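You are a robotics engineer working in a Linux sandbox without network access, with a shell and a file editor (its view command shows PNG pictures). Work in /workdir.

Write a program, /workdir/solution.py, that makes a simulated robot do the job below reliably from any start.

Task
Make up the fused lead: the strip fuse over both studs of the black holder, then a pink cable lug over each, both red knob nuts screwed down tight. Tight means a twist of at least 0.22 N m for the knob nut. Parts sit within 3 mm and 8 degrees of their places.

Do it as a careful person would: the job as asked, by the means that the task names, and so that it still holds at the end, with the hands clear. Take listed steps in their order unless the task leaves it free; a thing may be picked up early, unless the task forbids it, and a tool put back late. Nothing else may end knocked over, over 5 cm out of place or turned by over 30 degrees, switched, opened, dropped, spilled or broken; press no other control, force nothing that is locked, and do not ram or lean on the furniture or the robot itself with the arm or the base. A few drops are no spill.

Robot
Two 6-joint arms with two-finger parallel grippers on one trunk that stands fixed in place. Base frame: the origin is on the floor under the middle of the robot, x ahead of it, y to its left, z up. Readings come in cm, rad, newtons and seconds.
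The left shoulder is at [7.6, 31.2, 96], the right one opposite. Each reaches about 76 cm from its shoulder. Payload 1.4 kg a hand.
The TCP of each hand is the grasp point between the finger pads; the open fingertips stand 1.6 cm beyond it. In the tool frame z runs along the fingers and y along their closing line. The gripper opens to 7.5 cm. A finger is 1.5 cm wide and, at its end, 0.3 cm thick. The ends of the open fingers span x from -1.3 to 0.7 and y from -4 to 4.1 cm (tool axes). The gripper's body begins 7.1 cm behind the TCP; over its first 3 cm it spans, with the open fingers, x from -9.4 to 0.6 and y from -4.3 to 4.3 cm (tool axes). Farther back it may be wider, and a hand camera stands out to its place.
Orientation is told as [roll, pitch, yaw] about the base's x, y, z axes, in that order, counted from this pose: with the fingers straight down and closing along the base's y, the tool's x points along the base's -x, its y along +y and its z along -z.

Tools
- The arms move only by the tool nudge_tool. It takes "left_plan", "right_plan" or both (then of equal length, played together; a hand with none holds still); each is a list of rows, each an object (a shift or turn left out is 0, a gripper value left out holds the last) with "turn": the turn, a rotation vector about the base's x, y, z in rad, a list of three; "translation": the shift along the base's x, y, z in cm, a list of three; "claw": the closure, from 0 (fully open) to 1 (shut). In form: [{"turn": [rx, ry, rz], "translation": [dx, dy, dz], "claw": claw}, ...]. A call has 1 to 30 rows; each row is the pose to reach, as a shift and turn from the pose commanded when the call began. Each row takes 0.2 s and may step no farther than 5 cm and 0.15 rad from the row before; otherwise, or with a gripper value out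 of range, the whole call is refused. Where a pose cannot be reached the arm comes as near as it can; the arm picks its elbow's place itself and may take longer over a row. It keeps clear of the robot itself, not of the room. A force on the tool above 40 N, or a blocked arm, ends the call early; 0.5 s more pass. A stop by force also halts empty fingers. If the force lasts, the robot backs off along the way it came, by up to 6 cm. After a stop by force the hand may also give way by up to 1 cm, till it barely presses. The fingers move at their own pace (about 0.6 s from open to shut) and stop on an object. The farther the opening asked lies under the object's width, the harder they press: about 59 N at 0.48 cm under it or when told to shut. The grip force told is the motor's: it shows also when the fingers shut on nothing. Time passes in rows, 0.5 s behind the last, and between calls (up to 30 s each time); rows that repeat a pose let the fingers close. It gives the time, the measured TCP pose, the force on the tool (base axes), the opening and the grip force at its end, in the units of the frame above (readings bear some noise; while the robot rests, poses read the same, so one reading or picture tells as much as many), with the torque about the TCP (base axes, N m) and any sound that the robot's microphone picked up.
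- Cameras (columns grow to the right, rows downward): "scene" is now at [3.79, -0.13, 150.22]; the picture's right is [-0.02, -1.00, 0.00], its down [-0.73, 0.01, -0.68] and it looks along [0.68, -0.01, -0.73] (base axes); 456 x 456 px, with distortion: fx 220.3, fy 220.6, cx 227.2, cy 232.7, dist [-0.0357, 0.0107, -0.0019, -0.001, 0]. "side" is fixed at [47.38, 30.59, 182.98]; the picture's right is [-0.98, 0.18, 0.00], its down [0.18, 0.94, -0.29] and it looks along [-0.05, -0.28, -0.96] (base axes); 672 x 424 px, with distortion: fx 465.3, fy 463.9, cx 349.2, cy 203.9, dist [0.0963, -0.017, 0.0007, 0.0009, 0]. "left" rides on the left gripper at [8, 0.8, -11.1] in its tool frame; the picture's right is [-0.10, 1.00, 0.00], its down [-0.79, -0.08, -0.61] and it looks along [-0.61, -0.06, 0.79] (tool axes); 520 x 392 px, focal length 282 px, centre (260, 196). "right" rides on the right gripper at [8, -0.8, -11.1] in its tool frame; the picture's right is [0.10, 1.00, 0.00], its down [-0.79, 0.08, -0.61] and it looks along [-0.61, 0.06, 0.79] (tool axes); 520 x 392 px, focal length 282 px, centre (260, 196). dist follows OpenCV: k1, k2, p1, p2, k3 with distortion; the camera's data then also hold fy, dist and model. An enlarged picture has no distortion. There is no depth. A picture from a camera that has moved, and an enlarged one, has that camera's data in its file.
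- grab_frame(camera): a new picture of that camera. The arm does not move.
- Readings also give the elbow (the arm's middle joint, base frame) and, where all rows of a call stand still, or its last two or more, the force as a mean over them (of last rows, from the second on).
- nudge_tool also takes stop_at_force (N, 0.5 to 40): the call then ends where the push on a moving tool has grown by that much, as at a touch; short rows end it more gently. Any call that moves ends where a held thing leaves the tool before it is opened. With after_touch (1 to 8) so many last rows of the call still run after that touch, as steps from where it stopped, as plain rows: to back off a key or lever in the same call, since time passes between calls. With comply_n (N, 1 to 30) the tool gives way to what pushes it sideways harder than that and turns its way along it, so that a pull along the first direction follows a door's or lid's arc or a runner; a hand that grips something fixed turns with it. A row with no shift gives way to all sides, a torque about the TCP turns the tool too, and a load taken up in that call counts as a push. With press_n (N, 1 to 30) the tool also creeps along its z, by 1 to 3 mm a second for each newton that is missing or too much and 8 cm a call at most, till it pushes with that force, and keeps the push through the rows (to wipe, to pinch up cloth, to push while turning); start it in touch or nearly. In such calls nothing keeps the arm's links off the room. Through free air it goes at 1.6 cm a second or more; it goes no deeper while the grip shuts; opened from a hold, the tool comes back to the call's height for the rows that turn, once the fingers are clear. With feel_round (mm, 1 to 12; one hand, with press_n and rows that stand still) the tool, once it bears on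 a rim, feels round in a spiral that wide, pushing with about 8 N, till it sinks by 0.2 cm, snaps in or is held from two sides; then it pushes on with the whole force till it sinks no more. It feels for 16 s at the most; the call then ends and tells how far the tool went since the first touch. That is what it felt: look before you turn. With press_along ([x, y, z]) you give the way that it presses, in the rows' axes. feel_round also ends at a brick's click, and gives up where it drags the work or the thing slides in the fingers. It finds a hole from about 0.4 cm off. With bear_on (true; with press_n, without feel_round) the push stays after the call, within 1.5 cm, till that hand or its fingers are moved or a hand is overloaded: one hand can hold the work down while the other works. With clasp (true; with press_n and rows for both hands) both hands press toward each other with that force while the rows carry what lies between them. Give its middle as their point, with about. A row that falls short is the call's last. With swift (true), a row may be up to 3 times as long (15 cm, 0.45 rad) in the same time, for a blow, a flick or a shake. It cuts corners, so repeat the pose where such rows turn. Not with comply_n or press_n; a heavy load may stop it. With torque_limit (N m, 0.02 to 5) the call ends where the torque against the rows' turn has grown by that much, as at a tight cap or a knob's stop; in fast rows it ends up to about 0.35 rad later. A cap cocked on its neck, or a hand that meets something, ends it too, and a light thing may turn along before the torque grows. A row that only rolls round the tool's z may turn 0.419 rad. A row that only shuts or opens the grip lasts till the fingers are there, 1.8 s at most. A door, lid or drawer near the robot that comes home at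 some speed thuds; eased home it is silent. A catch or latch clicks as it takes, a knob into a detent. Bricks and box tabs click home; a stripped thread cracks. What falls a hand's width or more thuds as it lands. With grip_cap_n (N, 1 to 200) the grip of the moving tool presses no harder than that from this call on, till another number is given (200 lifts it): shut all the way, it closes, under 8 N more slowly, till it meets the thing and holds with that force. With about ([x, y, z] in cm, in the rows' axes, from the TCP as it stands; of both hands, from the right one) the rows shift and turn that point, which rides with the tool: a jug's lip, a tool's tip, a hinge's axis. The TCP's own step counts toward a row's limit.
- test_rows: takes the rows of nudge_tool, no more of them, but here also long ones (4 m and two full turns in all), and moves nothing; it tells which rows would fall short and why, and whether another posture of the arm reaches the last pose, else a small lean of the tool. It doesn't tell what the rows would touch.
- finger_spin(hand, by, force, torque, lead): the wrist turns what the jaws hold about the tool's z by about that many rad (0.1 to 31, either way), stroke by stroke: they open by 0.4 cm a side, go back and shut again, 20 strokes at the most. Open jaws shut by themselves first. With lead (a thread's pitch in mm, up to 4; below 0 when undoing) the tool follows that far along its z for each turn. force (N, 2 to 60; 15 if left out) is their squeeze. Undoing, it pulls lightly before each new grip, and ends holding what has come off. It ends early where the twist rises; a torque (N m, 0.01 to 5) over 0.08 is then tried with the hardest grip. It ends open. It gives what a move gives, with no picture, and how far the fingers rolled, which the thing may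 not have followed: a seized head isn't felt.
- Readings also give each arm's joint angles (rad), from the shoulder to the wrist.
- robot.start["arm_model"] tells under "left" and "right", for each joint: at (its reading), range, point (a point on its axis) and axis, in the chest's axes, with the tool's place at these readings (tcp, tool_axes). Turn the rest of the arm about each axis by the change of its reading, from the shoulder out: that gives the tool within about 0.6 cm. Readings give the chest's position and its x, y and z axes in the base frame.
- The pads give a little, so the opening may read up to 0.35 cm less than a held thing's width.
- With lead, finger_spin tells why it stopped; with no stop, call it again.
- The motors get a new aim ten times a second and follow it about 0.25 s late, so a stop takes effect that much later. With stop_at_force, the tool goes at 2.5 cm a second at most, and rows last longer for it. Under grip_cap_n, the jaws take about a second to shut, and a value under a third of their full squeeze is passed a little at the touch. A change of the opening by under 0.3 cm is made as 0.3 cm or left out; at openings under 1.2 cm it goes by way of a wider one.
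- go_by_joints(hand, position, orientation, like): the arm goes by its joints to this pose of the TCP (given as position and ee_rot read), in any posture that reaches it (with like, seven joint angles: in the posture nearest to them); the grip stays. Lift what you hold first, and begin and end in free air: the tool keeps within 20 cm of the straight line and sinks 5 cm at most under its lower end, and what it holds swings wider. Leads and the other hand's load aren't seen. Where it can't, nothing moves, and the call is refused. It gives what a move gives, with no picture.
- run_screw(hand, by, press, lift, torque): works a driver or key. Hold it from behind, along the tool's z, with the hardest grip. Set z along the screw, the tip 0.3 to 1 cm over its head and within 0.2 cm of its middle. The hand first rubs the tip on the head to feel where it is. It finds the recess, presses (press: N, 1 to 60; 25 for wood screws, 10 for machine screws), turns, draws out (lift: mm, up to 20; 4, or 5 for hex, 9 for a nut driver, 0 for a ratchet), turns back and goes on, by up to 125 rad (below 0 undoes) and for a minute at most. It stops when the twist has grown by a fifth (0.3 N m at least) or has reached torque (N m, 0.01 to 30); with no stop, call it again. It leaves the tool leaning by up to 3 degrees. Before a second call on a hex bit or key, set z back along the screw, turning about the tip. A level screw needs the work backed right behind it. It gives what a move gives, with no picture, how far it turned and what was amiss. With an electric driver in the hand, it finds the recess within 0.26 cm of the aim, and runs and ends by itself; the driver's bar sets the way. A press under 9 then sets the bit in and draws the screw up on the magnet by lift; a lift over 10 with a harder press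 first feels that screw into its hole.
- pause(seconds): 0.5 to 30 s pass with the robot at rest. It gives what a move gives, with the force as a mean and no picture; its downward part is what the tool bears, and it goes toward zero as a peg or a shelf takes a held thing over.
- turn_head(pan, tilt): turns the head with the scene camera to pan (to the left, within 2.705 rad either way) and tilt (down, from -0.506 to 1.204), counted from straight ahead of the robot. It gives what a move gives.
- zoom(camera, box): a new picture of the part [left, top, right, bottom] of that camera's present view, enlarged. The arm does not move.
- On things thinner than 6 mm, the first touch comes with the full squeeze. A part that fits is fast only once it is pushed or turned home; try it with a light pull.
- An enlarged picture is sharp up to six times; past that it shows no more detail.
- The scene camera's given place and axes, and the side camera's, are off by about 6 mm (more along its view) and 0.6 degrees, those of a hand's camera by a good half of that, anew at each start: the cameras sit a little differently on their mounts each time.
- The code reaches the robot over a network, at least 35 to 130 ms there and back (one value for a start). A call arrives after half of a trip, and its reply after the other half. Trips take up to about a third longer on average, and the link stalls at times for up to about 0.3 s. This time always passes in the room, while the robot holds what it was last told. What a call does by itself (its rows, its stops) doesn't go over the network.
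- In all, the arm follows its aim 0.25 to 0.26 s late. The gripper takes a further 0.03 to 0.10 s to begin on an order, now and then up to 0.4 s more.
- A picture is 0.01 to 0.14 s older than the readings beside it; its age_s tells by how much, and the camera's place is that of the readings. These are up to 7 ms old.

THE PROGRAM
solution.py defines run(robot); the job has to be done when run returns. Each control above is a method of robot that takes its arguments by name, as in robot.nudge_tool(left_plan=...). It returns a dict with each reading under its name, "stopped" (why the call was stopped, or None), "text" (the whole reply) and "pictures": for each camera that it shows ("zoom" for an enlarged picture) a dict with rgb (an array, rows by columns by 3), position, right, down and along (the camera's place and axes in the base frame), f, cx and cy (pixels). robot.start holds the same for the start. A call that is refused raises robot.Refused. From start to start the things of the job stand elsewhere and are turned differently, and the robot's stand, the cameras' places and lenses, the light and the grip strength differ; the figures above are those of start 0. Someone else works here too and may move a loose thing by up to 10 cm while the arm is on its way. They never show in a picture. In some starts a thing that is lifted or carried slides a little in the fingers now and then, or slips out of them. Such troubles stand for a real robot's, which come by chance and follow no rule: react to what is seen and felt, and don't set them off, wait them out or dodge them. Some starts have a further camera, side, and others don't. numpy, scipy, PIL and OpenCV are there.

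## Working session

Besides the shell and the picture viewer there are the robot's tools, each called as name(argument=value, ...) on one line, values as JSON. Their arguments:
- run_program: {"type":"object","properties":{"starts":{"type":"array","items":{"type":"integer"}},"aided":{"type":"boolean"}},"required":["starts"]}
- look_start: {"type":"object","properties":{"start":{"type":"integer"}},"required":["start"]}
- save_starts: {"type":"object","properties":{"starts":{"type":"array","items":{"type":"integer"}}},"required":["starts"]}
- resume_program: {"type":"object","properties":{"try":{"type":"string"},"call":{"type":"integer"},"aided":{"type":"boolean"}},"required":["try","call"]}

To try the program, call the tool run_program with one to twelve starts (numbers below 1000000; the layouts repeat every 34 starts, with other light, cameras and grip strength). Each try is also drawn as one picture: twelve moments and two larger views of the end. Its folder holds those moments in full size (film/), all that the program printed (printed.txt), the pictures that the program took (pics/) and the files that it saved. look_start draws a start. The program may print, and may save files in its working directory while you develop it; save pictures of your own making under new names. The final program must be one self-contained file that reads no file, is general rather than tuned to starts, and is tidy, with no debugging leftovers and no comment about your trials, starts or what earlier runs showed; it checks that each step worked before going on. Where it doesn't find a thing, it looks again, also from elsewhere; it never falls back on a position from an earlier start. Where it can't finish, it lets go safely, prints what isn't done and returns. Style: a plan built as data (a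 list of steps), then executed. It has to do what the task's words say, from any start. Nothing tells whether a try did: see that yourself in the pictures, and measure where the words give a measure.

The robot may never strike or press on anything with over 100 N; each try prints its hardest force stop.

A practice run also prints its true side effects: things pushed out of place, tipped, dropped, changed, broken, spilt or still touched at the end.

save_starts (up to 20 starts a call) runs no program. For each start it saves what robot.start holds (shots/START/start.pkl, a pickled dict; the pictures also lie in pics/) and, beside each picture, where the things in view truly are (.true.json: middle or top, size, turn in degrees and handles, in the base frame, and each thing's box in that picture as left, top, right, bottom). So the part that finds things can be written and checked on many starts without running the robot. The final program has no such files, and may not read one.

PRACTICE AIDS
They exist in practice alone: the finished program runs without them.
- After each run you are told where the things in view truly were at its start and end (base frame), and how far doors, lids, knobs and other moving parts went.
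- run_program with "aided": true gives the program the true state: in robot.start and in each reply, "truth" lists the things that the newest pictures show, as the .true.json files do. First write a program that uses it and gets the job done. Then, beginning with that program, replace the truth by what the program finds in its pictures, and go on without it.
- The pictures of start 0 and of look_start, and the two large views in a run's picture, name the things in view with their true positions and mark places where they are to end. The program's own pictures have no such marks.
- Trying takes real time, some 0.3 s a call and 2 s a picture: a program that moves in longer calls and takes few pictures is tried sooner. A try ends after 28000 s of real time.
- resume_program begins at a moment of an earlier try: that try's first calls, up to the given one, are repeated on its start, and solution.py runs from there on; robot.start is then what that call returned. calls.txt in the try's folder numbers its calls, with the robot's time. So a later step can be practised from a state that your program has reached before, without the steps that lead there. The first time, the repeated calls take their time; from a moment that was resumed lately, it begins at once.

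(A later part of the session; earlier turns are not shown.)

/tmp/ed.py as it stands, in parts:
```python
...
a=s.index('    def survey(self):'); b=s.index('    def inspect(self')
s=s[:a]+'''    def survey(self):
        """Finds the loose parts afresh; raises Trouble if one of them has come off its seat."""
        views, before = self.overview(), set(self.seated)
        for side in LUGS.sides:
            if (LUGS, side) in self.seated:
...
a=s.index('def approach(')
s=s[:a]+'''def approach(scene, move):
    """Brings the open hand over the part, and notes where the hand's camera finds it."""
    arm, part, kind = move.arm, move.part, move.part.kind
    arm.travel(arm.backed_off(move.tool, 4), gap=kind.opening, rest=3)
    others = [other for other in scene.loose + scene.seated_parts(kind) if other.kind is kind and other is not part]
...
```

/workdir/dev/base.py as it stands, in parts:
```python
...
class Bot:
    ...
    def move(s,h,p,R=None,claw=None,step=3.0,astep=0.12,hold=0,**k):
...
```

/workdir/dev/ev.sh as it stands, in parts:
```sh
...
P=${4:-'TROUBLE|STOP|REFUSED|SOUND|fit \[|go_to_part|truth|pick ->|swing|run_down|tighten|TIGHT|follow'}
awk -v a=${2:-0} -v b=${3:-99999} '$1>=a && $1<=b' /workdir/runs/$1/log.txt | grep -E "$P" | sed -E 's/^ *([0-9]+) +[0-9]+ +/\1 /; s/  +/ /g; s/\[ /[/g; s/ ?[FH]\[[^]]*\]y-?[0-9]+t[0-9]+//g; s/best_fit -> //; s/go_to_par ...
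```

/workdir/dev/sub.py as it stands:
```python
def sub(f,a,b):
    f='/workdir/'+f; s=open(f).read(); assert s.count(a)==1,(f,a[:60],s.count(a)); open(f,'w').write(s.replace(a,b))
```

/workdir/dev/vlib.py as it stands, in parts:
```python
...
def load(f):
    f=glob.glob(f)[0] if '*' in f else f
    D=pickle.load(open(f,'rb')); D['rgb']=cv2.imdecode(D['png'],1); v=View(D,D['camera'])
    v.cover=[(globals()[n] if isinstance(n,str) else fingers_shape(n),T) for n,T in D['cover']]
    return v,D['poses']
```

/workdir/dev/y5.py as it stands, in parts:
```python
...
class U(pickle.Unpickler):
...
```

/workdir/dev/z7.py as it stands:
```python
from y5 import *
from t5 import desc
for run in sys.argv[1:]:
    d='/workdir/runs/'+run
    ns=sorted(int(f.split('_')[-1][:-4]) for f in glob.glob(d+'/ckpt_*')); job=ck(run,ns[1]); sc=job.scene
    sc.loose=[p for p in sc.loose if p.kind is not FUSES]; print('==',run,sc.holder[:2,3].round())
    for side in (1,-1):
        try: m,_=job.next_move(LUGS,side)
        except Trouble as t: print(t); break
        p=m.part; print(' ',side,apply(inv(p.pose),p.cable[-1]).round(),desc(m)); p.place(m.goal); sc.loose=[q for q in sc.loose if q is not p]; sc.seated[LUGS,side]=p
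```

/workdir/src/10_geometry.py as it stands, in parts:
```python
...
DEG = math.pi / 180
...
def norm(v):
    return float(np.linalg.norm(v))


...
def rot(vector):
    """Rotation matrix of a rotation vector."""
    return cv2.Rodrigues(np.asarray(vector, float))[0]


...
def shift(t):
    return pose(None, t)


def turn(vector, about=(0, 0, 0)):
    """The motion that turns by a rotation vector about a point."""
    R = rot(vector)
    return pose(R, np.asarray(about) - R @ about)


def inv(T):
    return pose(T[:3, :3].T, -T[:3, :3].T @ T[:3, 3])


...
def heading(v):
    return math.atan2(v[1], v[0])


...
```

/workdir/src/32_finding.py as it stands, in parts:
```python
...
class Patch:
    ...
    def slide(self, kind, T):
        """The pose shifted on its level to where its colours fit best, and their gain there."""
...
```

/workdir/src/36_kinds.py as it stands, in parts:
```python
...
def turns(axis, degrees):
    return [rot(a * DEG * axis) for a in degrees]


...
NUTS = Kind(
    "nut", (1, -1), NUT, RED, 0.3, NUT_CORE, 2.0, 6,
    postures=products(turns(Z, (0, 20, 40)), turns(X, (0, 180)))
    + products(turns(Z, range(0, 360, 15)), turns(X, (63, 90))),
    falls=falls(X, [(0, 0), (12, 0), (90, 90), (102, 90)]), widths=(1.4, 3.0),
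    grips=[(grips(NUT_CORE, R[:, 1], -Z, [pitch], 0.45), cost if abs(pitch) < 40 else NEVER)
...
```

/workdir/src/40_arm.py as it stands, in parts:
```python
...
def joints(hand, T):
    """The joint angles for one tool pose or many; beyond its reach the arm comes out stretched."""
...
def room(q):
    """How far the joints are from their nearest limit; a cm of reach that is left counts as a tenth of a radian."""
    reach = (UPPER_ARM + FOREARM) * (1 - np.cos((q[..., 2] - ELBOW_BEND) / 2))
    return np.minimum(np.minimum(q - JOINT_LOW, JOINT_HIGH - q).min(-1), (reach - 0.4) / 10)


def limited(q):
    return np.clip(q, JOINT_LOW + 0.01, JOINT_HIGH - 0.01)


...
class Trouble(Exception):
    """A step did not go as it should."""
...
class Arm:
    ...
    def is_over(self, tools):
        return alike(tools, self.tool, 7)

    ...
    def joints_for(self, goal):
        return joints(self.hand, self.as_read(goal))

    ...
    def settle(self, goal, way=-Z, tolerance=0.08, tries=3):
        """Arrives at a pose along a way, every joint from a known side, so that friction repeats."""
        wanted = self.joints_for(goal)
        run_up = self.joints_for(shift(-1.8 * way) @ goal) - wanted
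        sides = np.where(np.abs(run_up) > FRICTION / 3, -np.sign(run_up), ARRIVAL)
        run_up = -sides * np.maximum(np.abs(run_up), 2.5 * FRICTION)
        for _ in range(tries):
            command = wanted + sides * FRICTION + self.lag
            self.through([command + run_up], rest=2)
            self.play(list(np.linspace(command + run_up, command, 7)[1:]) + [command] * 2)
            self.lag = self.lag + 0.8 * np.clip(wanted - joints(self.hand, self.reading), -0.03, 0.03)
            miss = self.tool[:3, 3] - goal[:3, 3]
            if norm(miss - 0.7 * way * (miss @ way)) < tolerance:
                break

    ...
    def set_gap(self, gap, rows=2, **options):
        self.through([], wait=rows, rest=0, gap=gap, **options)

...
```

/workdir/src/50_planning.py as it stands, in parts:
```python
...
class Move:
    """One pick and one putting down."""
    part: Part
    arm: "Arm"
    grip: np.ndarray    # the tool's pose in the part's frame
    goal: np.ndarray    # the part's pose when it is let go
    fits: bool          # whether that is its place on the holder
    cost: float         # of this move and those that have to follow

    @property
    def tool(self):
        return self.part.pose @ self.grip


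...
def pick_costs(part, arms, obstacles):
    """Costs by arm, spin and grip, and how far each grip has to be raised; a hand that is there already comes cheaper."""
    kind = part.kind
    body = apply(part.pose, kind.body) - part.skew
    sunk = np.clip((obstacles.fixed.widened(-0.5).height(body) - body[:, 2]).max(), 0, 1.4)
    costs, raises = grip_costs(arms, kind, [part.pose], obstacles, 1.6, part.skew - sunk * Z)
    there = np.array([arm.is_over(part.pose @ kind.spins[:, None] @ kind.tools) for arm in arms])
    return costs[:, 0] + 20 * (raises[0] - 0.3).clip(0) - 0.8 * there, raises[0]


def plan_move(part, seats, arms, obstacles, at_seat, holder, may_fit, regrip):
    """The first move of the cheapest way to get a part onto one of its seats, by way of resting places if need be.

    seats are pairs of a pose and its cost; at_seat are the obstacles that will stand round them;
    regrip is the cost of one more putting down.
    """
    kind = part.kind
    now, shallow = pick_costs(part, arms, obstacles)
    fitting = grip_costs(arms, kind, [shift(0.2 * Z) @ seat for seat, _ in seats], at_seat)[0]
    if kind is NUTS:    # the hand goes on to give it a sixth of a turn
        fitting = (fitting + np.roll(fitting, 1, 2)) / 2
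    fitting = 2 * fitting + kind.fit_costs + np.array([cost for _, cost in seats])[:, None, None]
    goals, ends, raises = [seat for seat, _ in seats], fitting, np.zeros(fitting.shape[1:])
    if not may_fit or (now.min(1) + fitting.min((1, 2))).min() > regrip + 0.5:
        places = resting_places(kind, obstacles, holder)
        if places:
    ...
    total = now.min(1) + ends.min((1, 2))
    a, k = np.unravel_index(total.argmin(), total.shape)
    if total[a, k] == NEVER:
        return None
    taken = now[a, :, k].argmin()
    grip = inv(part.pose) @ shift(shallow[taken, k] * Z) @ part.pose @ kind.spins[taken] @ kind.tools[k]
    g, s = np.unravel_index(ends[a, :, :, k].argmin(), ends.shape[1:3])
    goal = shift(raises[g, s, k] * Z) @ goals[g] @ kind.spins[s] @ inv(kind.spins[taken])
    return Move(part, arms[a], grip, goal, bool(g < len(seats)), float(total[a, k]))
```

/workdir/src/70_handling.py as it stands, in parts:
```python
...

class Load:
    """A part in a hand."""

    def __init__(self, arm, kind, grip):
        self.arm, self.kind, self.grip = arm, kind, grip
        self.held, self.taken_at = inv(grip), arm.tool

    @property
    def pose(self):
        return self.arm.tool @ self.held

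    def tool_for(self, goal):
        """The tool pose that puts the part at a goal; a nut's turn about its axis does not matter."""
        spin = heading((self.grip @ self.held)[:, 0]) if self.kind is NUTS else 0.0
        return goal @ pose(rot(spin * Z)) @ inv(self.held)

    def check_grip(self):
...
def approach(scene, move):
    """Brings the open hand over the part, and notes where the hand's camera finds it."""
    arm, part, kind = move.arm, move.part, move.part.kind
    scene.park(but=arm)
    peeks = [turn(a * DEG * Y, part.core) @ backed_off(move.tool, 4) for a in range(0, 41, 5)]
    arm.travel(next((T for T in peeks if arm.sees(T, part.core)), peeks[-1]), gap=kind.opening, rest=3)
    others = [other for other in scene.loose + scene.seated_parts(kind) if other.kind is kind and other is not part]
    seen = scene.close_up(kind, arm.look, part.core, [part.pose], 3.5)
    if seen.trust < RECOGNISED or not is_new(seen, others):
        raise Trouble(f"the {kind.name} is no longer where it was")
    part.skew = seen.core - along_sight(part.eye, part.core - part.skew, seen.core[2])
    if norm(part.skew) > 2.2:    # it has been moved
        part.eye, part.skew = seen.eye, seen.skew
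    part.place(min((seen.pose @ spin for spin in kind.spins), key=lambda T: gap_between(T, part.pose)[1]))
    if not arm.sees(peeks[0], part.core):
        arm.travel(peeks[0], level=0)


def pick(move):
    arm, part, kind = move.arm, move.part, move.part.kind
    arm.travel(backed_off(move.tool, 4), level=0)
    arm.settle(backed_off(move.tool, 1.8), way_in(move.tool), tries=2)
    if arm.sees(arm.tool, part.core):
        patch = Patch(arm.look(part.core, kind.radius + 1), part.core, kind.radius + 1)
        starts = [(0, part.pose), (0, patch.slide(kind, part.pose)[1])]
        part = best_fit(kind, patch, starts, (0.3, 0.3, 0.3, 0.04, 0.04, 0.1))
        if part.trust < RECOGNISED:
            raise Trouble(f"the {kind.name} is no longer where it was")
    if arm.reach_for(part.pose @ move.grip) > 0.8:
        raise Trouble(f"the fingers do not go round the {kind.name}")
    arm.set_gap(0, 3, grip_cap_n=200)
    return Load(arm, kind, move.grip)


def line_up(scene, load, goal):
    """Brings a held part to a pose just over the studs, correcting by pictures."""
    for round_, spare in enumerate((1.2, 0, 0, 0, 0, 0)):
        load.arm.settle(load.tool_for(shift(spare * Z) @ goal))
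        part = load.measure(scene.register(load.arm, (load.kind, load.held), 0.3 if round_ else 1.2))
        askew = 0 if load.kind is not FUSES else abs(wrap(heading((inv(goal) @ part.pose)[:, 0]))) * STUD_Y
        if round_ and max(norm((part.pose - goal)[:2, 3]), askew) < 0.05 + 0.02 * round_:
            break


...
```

```bash
cd /workdir && awk '$1>=79 && $1<=150' runs/036_start150/log.txt | sed -E 's/  +/ /g' | cut -c1-170 | head -70
```

```text
 79 138 pick -> gap 1.15 f 57.2
 81 140 best_fit -> d028 lug [21.98 -8.37 82.39] y91 t2 tr0.80 ERR[-0.42 -0.26 -0.14] true y92 t3
 81 140 measure -> gap 1.15 slip [-0.16 0.07 -0.03] [-9.21 -1.86 -0.26]
 81 140 put_on 
 82 145 line_up 
 88 155 settle -> right miss [ 2.21 3.24 -1.08] 9.9
 89 155 find_holder -> d029 m0.55 shown98 d[-0.66 -0.12 -0.13] [ 2.38 1.99 -0.71]
 89 155 best_fit -> d030 lug [41.78 3.9 83.75] y154 t12 tr0.79 ERR[ 0.04 0.06 -0.26] true y155 t12
 89 155 measure -> gap 1.15 slip [-0.11 0.08 -0.13] [-11.9 -2.14 -1.74]
 95 166 settle -> right miss [ 2.75 4.1 -1.16] 11.8
 96 166 find_holder -> d031 m0.55 shown90 d[0.01 0.05 0.03] [-0.15 0.04 0.12]
 96 166 best_fit -> d032 lug [42.03 4.49 82.63] y155 t12 tr0.83 ERR[-0.01 -0. -0.22] true y156 t12
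 96 166 measure -> gap 1.15 slip [-0.1 0.08 -0.13] [-12.26 -2.44 -1.85]
 102 176 settle -> right miss [ 2.77 4.34 -1.08] 12.7
 103 176 find_holder -> d033 m0.56 shown92 d[0.02 0.02 0.01] [-0.25 0.11 0.16]
 103 176 best_fit -> d034 lug [42.1 4.78 82.79] y155 t13 tr0.85 ERR[ 0.05 -0.02 -0.17] true y157 t12
 103 176 measure -> gap 1.15 slip [-0.11 0.07 -0.11] [-12.33 -2.16 -1.7 ]
 109 186 settle -> right miss [ 2.73 4.21 -1.19] 12.8
 110 186 find_holder -> d035 m0.56 shown92 d[-0.01 -0.02 -0.03] [ 0.03 -0.02 -0.07]
 110 186 best_fit -> d036 lug [42.03 4.71 82.65] y155 t12 tr0.84 ERR[-0.02 0.01 -0.12] true y157 t12
 110 186 measure -> gap 1.15 slip [-0.09 0.08 -0.13] [-11.83 -1.85 -1.34]
 116 197 settle -> right miss [ 2.71 4.01 -1.06] 12.3
 117 197 find_holder -> d037 m0.58 shown90 d[-0.01 -0.04 -0. ] [ 0.01 -0.01 0.01]
 117 197 best_fit -> d038 lug [42.01 4.5 82.71] y154 t12 tr0.85 ERR[-0.02 0.02 -0.12] true y156 t12
 117 197 measure -> gap 1.15 slip [-0.09 0.08 -0.13] [-11.82 -2.56 -1.65]
 123 207 settle -> right miss [ 2.49 3.97 -1.09] 11.6
 124 207 find_holder -> d039 m0.56 shown89 d[-0.04 0.01 0.02] [ 0.11 0.03 -0.17]
 124 207 best_fit -> d040 lug [41.79 4.42 82.65] y155 t11 tr0.84 ERR[-0.05 0.02 -0.19] true y157 t12
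 124 207 measure -> gap 1.15 slip [-0.09 0.09 -0.14] [-11.8 -3.07 -1.72]
 126 209 find_holder -> d041 m0.58 shown94 d[ 0.01 0.04 -0.08] [ 0.06 0.06 -0. ]
 126 209 best_fit -> d042 lug [41.41 3.86 82.15] y155 t11 tr0.80 ERR[-0.02 -0.02 -0.18] true y157 t10
 126 209 measure -> gap 1.15 slip [-0.08 0.09 -0.17] [-12.63 -3.08 -2.01]
 126 209 off_seat -> [2.38 3.78 0.37]
 127 212 line_up 
 133 222 settle -> right miss [ 2.87 4.32 -1.13] 13.2
 134 222 find_holder -> d043 m0.59 shown94 d[ 0.03 -0.04 0.08] [ 0.1 -0.15 -0.07]
 134 222 best_fit -> d044 lug [41.76 4.46 83.75] y155 t13 tr0.84 ERR[ 0.01 -0.04 -0.3 ] true y157 t13
 134 222 measure -> gap 1.15 slip [-0.07 0.09 -0.18] [-12.91 -3.45 -2.23]
 140 233 settle -> right miss [ 2.3 3.26 -1.21] 10.1
 141 233 find_holder -> d045 m0.57 shown96 d[-0.13 -0.03 -0.27] [-0.08 0.16 0.09]
 141 233 best_fit -> d046 lug [41.32 3.33 82.94] y155 t10 tr0.82 ERR[-0.02 0.04 -0.22] true y157 t10
 141 233 measure -> gap 1.15 slip [-0.09 0.08 -0.15] [-12.67 -2.62 -1.57]
 147 244 settle -> right miss [ 2. 3.14 -1.7 ] 9.1
 148 244 find_holder -> d047 m0.57 shown88 d[-0.04 0.01 -0.02] [-0.02 0.16 -0.08]
 148 244 best_fit -> d048 lug [40.91 3.12 82.22] y155 t9 tr0.87 ERR[ 0.08 0.05 -0.13] true y157 t9
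 148 244 measure -> gap 1.15 slip [-0.14 0.06 -0.07] [-12.43 -2.13 -1.26]
```

```bash
cd /workdir && cat dev/y5.py | head -30; sed -n 1,80p src/32_finding.py; for k in 5 12 14 22 33; do python3 - <<E
import json,glob
f=glob.glob('/workdir/shots/$k/pics/*scene*.true.json') or glob.glob('/workdir/shots/$k/*scene*.true.json')
t=json.load(open(f[0])); t=t['things'] if isinstance(t,dict) else t
print($k,[(x['centre'],x['yaw'],x['tilt']) for x in t if 'lug' in x['name']])
E
done
```

```text
from vlib import *
import types
m=sys.modules['devmod']=types.ModuleType('devmod'); m.__dict__.update({k:v for k,v in globals().items() if isinstance(v,type)})
class U(pickle.Unpickler):
    def persistent_load(s,k): return globals().get(k)
def ck(run,n): return U(open(f'/workdir/runs/{run}/ckpt_{n}.pkl','rb')).load()
# ---------------------------------------------------------------- finding things by their colours

class Patch:
    """The part of a picture round a point, where poses are judged by the colours they would cover."""

    SCALE, SLACK = 10, 10    # pixels for each cm, and how many of them a guess may be off

    def __init__(self, view, point, radius):
        self.view, self.middle = view, view.project(point)
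        self.half, self.step = int(radius * self.SCALE) + self.SLACK, view.scale(point) / self.SCALE
        span = np.arange(-self.half, self.half + 1) * self.step
        pixels = np.stack(np.meshgrid(span, span), -1) + self.middle
        hidden = self.blank()
        for shape, T in view.cover:
            view.paint(shape, T, hidden, self.place)
        self.open = ((hidden == 0) & view.inside(pixels, 0)).astype(np.float32)
        self.tints = {cue: sample(tint, pixels) * self.open for cue, tint in view.tints.items()}

    def blank(self):
        return np.zeros((2 * self.half + 1,) * 2, np.uint8)

    def place(self, pixels):
        return (pixels - self.middle) / self.step + self.half

    def slide(self, kind, T):
        """The pose shifted on its level to where its colours fit best, and their gain there."""
        painted = self.view.paint(kind.shape, T, self.blank(), self.place)
        inner = painted[self.SLACK:-self.SLACK, self.SLACK:-self.SLACK]
        gain = sum(cv2.matchTemplate(2 * self.tints[cue] - self.open, (inner == 1 + cue).astype(np.float32), cv2.TM_CCORR)
                   for cue in (kind.cue, WARM))
        _, best, _, at = cv2.minMaxLoc(gain)
        core = apply(T, kind.core)
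        moved = self.view.on_level(self.view.project(core) + (np.array(at) - self.SLACK) * self.step, core[2])
        return best, shift(moved - core) @ T

    def overlap(self, kind, T):
        """From 0 to 1: how well the colours round a pose are those of the thing and end where it ends."""
        painted = self.view.paint(kind.shape, T, self.blank(), self.place)
        near = cv2.dilate(painted, cv2.getStructuringElement(cv2.MORPH_ELLIPSE, (13, 13))) > 0
        both, either = 0.0, 0.5 * self.SCALE ** 2
        for cue, spill in ((kind.cue, 1.0), (WARM, 0.4)):
            inside = painted == 1 + cue
            both += self.tints[cue][inside].sum()
            either += self.open[inside].sum() + spill * self.tints[cue][near & (painted == 0)].sum()
        return float(both / either)


@dataclass
class Part:
    kind: "Kind"
    pose: np.ndarray
    trust: float
    eye: np.ndarray    # from where it was found
    skew: np.ndarray = field(default_factory=lambda: np.zeros(3))    # how far a hand finds it from there

    def __post_init__(self):
        self.cable = apply(self.pose, STRAIGHT_CABLE if self.kind is LUGS else np.zeros((0, 3)))

    def place(self, T):
        self.pose, self.cable = T, apply(T @ inv(self.pose), self.cable)

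    @property
    def core(self):
        return apply(self.pose, self.kind.core)

    @property
    def points(self):
        return np.concatenate([apply(self.pose, self.kind.shape.corners), self.cable])


def spots(kind, view, scale):
    """The pixels at which the colour of a kind of part is thickest."""
    thick = cv2.GaussianBlur(view.tints[kind.cue], (0, 0), 0.5 * scale)
    width = 2 * int(1.6 * scale) + 1
    peaks = (thick == cv2.dilate(thick, np.ones((width, width), np.uint8))) & (thick > kind.thickness)
    return list(cv2.connectedComponentsWithStats(peaks.astype(np.uint8))[3][1:])


def best_fit(kind, patch, starts, play, reach=0.25):
    """The part that fits best from these starts, each of which comes with a bonus."""
5 [([22.9, -13.7, 79.6], -65.0, 35), ([35.1, -7.3, 80.0], 89.0, 0)]
12 [([25.7, 0.4, 80.7], -11.0, 69), ([33.3, -30.0, 80.0], -39.0, 0)]
14 [([47.9, 22.7, 78.7], -90.0, 116), ([20.4, -6.2, 80.0], 92.0, 0)]
22 [([54.4, 20.8, 80.1], -77.0, 23), ([33.8, 12.7, 80.0], 84.0, 0)]
33 [([30.0, 23.5, 80.0], -68.0, 0), ([47.6, -7.9, 78.6], -108.0, 135)]
```

```bash
cd /workdir && for r in runs/03[1-6]_* runs/029_*; do grep -E -A40 "go_to_part -> lug" $r/log.txt 2>/dev/null | grep -E "go_to_part -> lug|pick ->|reach_for" | sed -E 's/  +/ /g' | awk -v r=$r '/go_to_part/{l=$0; s=""} /reach_for/{s=$NF} /pick ->/{if(l!=""){print r, l, "short",s, "gap",$6; l=""}}' ; done | grep -E "from \[[^]]*\] lean[0-9]+ side-?(2[0-9]|[3-5][0-9]) " | sed -E 's/runs.//; s/go_to_part -> //; s/([0-9]\.[0-9])[0-9]([] ])/\1\2/g' | cut -c1-190
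```

```text
031_start165  240 382 lug right from [28.2 -6.0 81.5] lean27 side21 x74cam FIT [ 39.2 -17.4 83.7 ] lean23 side-12 x-36cam c1.2 short 0.2 gap 1.14
033_start153  141 240 lug left from [ 38.1 -15.7 81.5] lean24 side24 x-148cam FIT [43.9 -7.5 83.6] lean24 side24 x-140body c1.7 short 0.2 gap 1.14
036_start148  109 180 lug left from [26.7 0.2 82.0] lean44 side-44 x-9cam FIT [ 34.9 -12.5 83.6 ] lean12 side12 x-140cam c2.6 short 0.0 gap 1.15
036_start150  400 639 lug left from [29.0 9.5 81.6] lean37 side-36 x-86cam REST [30.0 8.7 81.7 ] lean47 side46 x-67cam c11.6 short 0.0 gap 0.0
036_start150  448 733 lug left from [28.6 10.0 81.6] lean53 side-47 x-71cam REST [29.8 -6.1 81.7] lean44 side34 x-108cam c12.0 short 0.1 gap 0.0
036_start150  505 840 lug left from [29.0 9.2 81.6] lean37 side-36 x-86cam REST [29.9 -3.2 81.6] lean47 side46 x-67cam c14.1 short -0.0 gap 0.0
036_start150  529 880 lug right from [28.6 7.9 81.6] lean50 side42 x66cam REST [30.5 7.9 81.7] lean44 side-34 x138cam c11.7 short 0.3 gap 0.0
036_start197  126 214 lug left from [46.9 5.3 81.5] lean24 side24 x-62cam FIT [ 50.5 -13.1 83.6] lean24 side24 x-141cam c2.7 short 0.1 gap 1.15
029_start103  965 1923 lug right from [ 32.5 -12.3 82.3] lean27 side-26 x118cam REST [33.6 -7.9 81.6] lean49 side46 x-75cam c6.3 short -0.0 gap 1.08
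029_start103 1097 2161 lug right from [ 31.2 -26. 81.8] lean35 side34 x123body REST [34.0 4.0 81.6 ] lean34 side-34 x90body c8.0 short -0.0 gap 1.14
029_start1066  133 218 lug left from [26.9 -0.2 81.8] lean43 side-43 x-10cam FIT [ 34.8 -12.8 83.6] lean12 side12 x-140body c1.9 short 0.1 gap 1.16
029_start1068  236 389 lug right from [ 29.9 -10.6 81.3] lean31 side-30 x65cam REST [ 31.9 -11.5 81.8] lean47 side46 x53cam c12.0 short 0.2 gap 1.12
029_start1087  219 354 lug left from [28.2 22.0 81.5] lean37 side-36 x51body REST [27.5 3.8 81.7] lean47 side46 x-53body c15.8 short 0.1 gap 1.07
```

```bash
cd /workdir && sed -n 1,82p src/10_geometry.py | grep -E "^def |^[A-Z]" ; cd dev && python3 - <<'E'
from y5 import *
import glob,re
L=[]
for r in sorted(glob.glob('/workdir/runs/036_*')):
    if '150' in r: continue
    for f in glob.glob(r+'/ckpt_*.pkl'):
        j=U(open(f,'rb')).load()
        L+= [a.lag for a in j.scene.arms]
L=np.array(L); print(len(L)); print(np.percentile(L,[0,2,50,98,100],axis=0).round(3).tolist())
E
```

```text
X, Y, Z = np.eye(3)
DEG = math.pi / 180
def unit(v):
def norm(v):
def wrap(angle, period=2 * math.pi):
def angle_between(a, b):
def rot(vector):
def rotvec(R):
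def pose(R=None, t=(0, 0, 0)):
def shift(t):
def turn(vector, about=(0, 0, 0)):
def inv(T):
def apply(T, points):
def blend(A, B, share):
def gap_between(A, B):
def along_sight(eye, point, level):
def heading(v):
def tilt_of(T):
406
[[-0.004, -0.015, -0.03, -0.007, -0.016, -0.004], [-0.003, -0.011, -0.014, -0.005, -0.006, -0.002], [0.0, -0.002, -0.0, 0.001, 0.0, 0.001], [0.005, 0.006, 0.004, 0.011, 0.005, 0.006], [0.011, 0.011, 0.006, 0.02, 0.01, 0.007]]
```

```bash
cd /workdir && python3 - <<'E'
import sys; sys.path.insert(0,'dev')
from sub import sub
sub('src/40_arm.py',"""        wanted = self.joints_for(goal)
        run_up = self.joints_for(shift(-1.8 * way) @ goal) - wanted
""","""        wanted = limited(self.joints_for(goal))
        run_up = self.joints_for(shift(-1.8 * way) @ goal) - self.joints_for(goal)
""")
sub('src/40_arm.py',"""            self.lag = self.lag + 0.8 * np.clip(wanted - joints(self.hand, self.reading), -0.03, 0.03)
""","""            self.lag = (self.lag + 0.8 * (wanted - joints(self.hand, self.reading)).clip(-0.03, 0.03)).clip(-0.04, 0.04)
""")
sub('src/70_handling.py',"""class Load:
""","""LEEWAY = [0 * X] + [a * DEG * R[:, 0] for a in range(2, 19, 2) for R in turns(Z, range(0, 360, 30))]


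class Load:
""")
sub('src/70_handling.py','''        """The tool pose that puts the part at a goal; a nut's turn about its axis does not matter."""
        spin = heading((self.grip @ self.held)[:, 0]) if self.kind is NUTS else 0.0
        return goal @ pose(rot(spin * Z)) @ inv(self.held)
''','''        """The tool pose that puts the part at a goal, tipped as far as the joints need; a nut's spin does not matter."""
        spin = heading((self.grip @ self.held)[:, 0]) if self.kind is NUTS else 0.0
        tools = np.array([turn(tip, goal[:3, 3]) for tip in LEEWAY]) @ goal @ pose(rot(spin * Z)) @ inv(self.held)
        return tools[np.argmax(room(self.arm.joints_for(tools)) > 0.025)]
''')
sub('src/70_handling.py','''        if round_ and max(norm((part.pose - goal)[:2, 3]), askew) < 0.05 + 0.02 * round_:
            break
''','''        miss = max(norm((part.pose - goal)[:2, 3]), askew)
        if round_ and miss < 0.05 + 0.02 * round_:
            break
        if round_ > 1 and miss > 1:
            raise Trouble(f"the {load.kind.name} does not come over the stud")
''')
sub('src/70_handling.py','''    arm.set_gap(0, 3, grip_cap_n=200)
    return Load(arm, kind, move.grip)
''','''    if move.sink:
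        arm.slide(shift(-1.4 * move.sink * Z), 0.25, gap=kind.widths[1] + 0.1, rest=2)
    arm.set_gap(0, 3, grip_cap_n=200)
    return Load(arm, kind, inv(part.pose) @ shift(-move.sink * Z) @ part.pose @ move.grip)
''')
sub('src/50_planning.py','''    goal: np.ndarray    # the part's pose when it is let go
''','''    sink: float         # how far the hand can follow as its lower finger comes up in closing
    goal: np.ndarray    # the part's pose when it is let go
''')
sub('src/50_planning.py','''    """Costs by arm, spin and grip, and how far each grip has to be raised; a hand that is there already comes cheaper."""
    kind = part.kind
''','''    """Costs by arm, spin and grip, how far each grip has to be raised, and how far it may sink again.

    A hand that is there already comes cheaper, the more so the oftener the part has been approached.
    """
    kind, tools = part.kind, part.pose @ part.kind.spins[:, None] @ part.kind.tools
''')
sub('src/50_planning.py','''    there = np.array([arm.is_over(part.pose @ kind.spins[:, None] @ kind.tools) for arm in arms])
    return costs[:, 0] + 20 * (raises[0] - 0.3).clip(0) - 0.8 * there, raises[0]
''','''    there = np.array([arm.is_over(tools) for arm in arms])
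    sinks = 0.7 * np.minimum(raises[0], np.abs(tools[..., 2, 1]))
    sinks[sinks < 0.15] = 0
    return costs[:, 0] + 20 * (raises[0] - 0.5 * sinks - 0.3).clip(0) - 0.8 * part.visits ** 2 * there, raises[0], sinks
''')
sub('src/50_planning.py',"now, shallow = pick_costs","now, shallow, sinks = pick_costs")
sub('src/50_planning.py',"Move(part, arms[a], grip, goal,","Move(part, arms[a], grip, float(sinks[taken, k]), goal,")
sub('src/32_finding.py',"""    # how far a hand finds it from there
""","""    # how far a hand finds it from there
    visits: int = 0
""")
sub('src/70_handling.py',"""    part.skew = seen.core""","""    part.visits += 1
    part.skew = seen.core""")
E
grep -n "is_over\|pick_costs\|Move(" src/* dev/t5.py dev/z7.py; ./mk.sh && python3 dev/names.py; ./mk.sh dev/log.py
```

```text
src/40_arm.py:151:    def is_over(self, tools):
src/50_planning.py:121:def pick_costs(part, arms, obstacles):
src/50_planning.py:130:    there = np.array([arm.is_over(tools) for arm in arms])
src/50_planning.py:143:    now, shallow, sinks = pick_costs(part, arms, obstacles)
src/50_planning.py:171:    return Move(part, arms[a], grip, float(sinks[taken, k]), goal, bool(g < len(seats)), float(total[a, k]))
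src/80_job.py:84:            if move.arm.is_over(move.tool):
unused globals: ['BUSH_CORE', 'run']
unused methods: []
long lines: 0 of 2076
```

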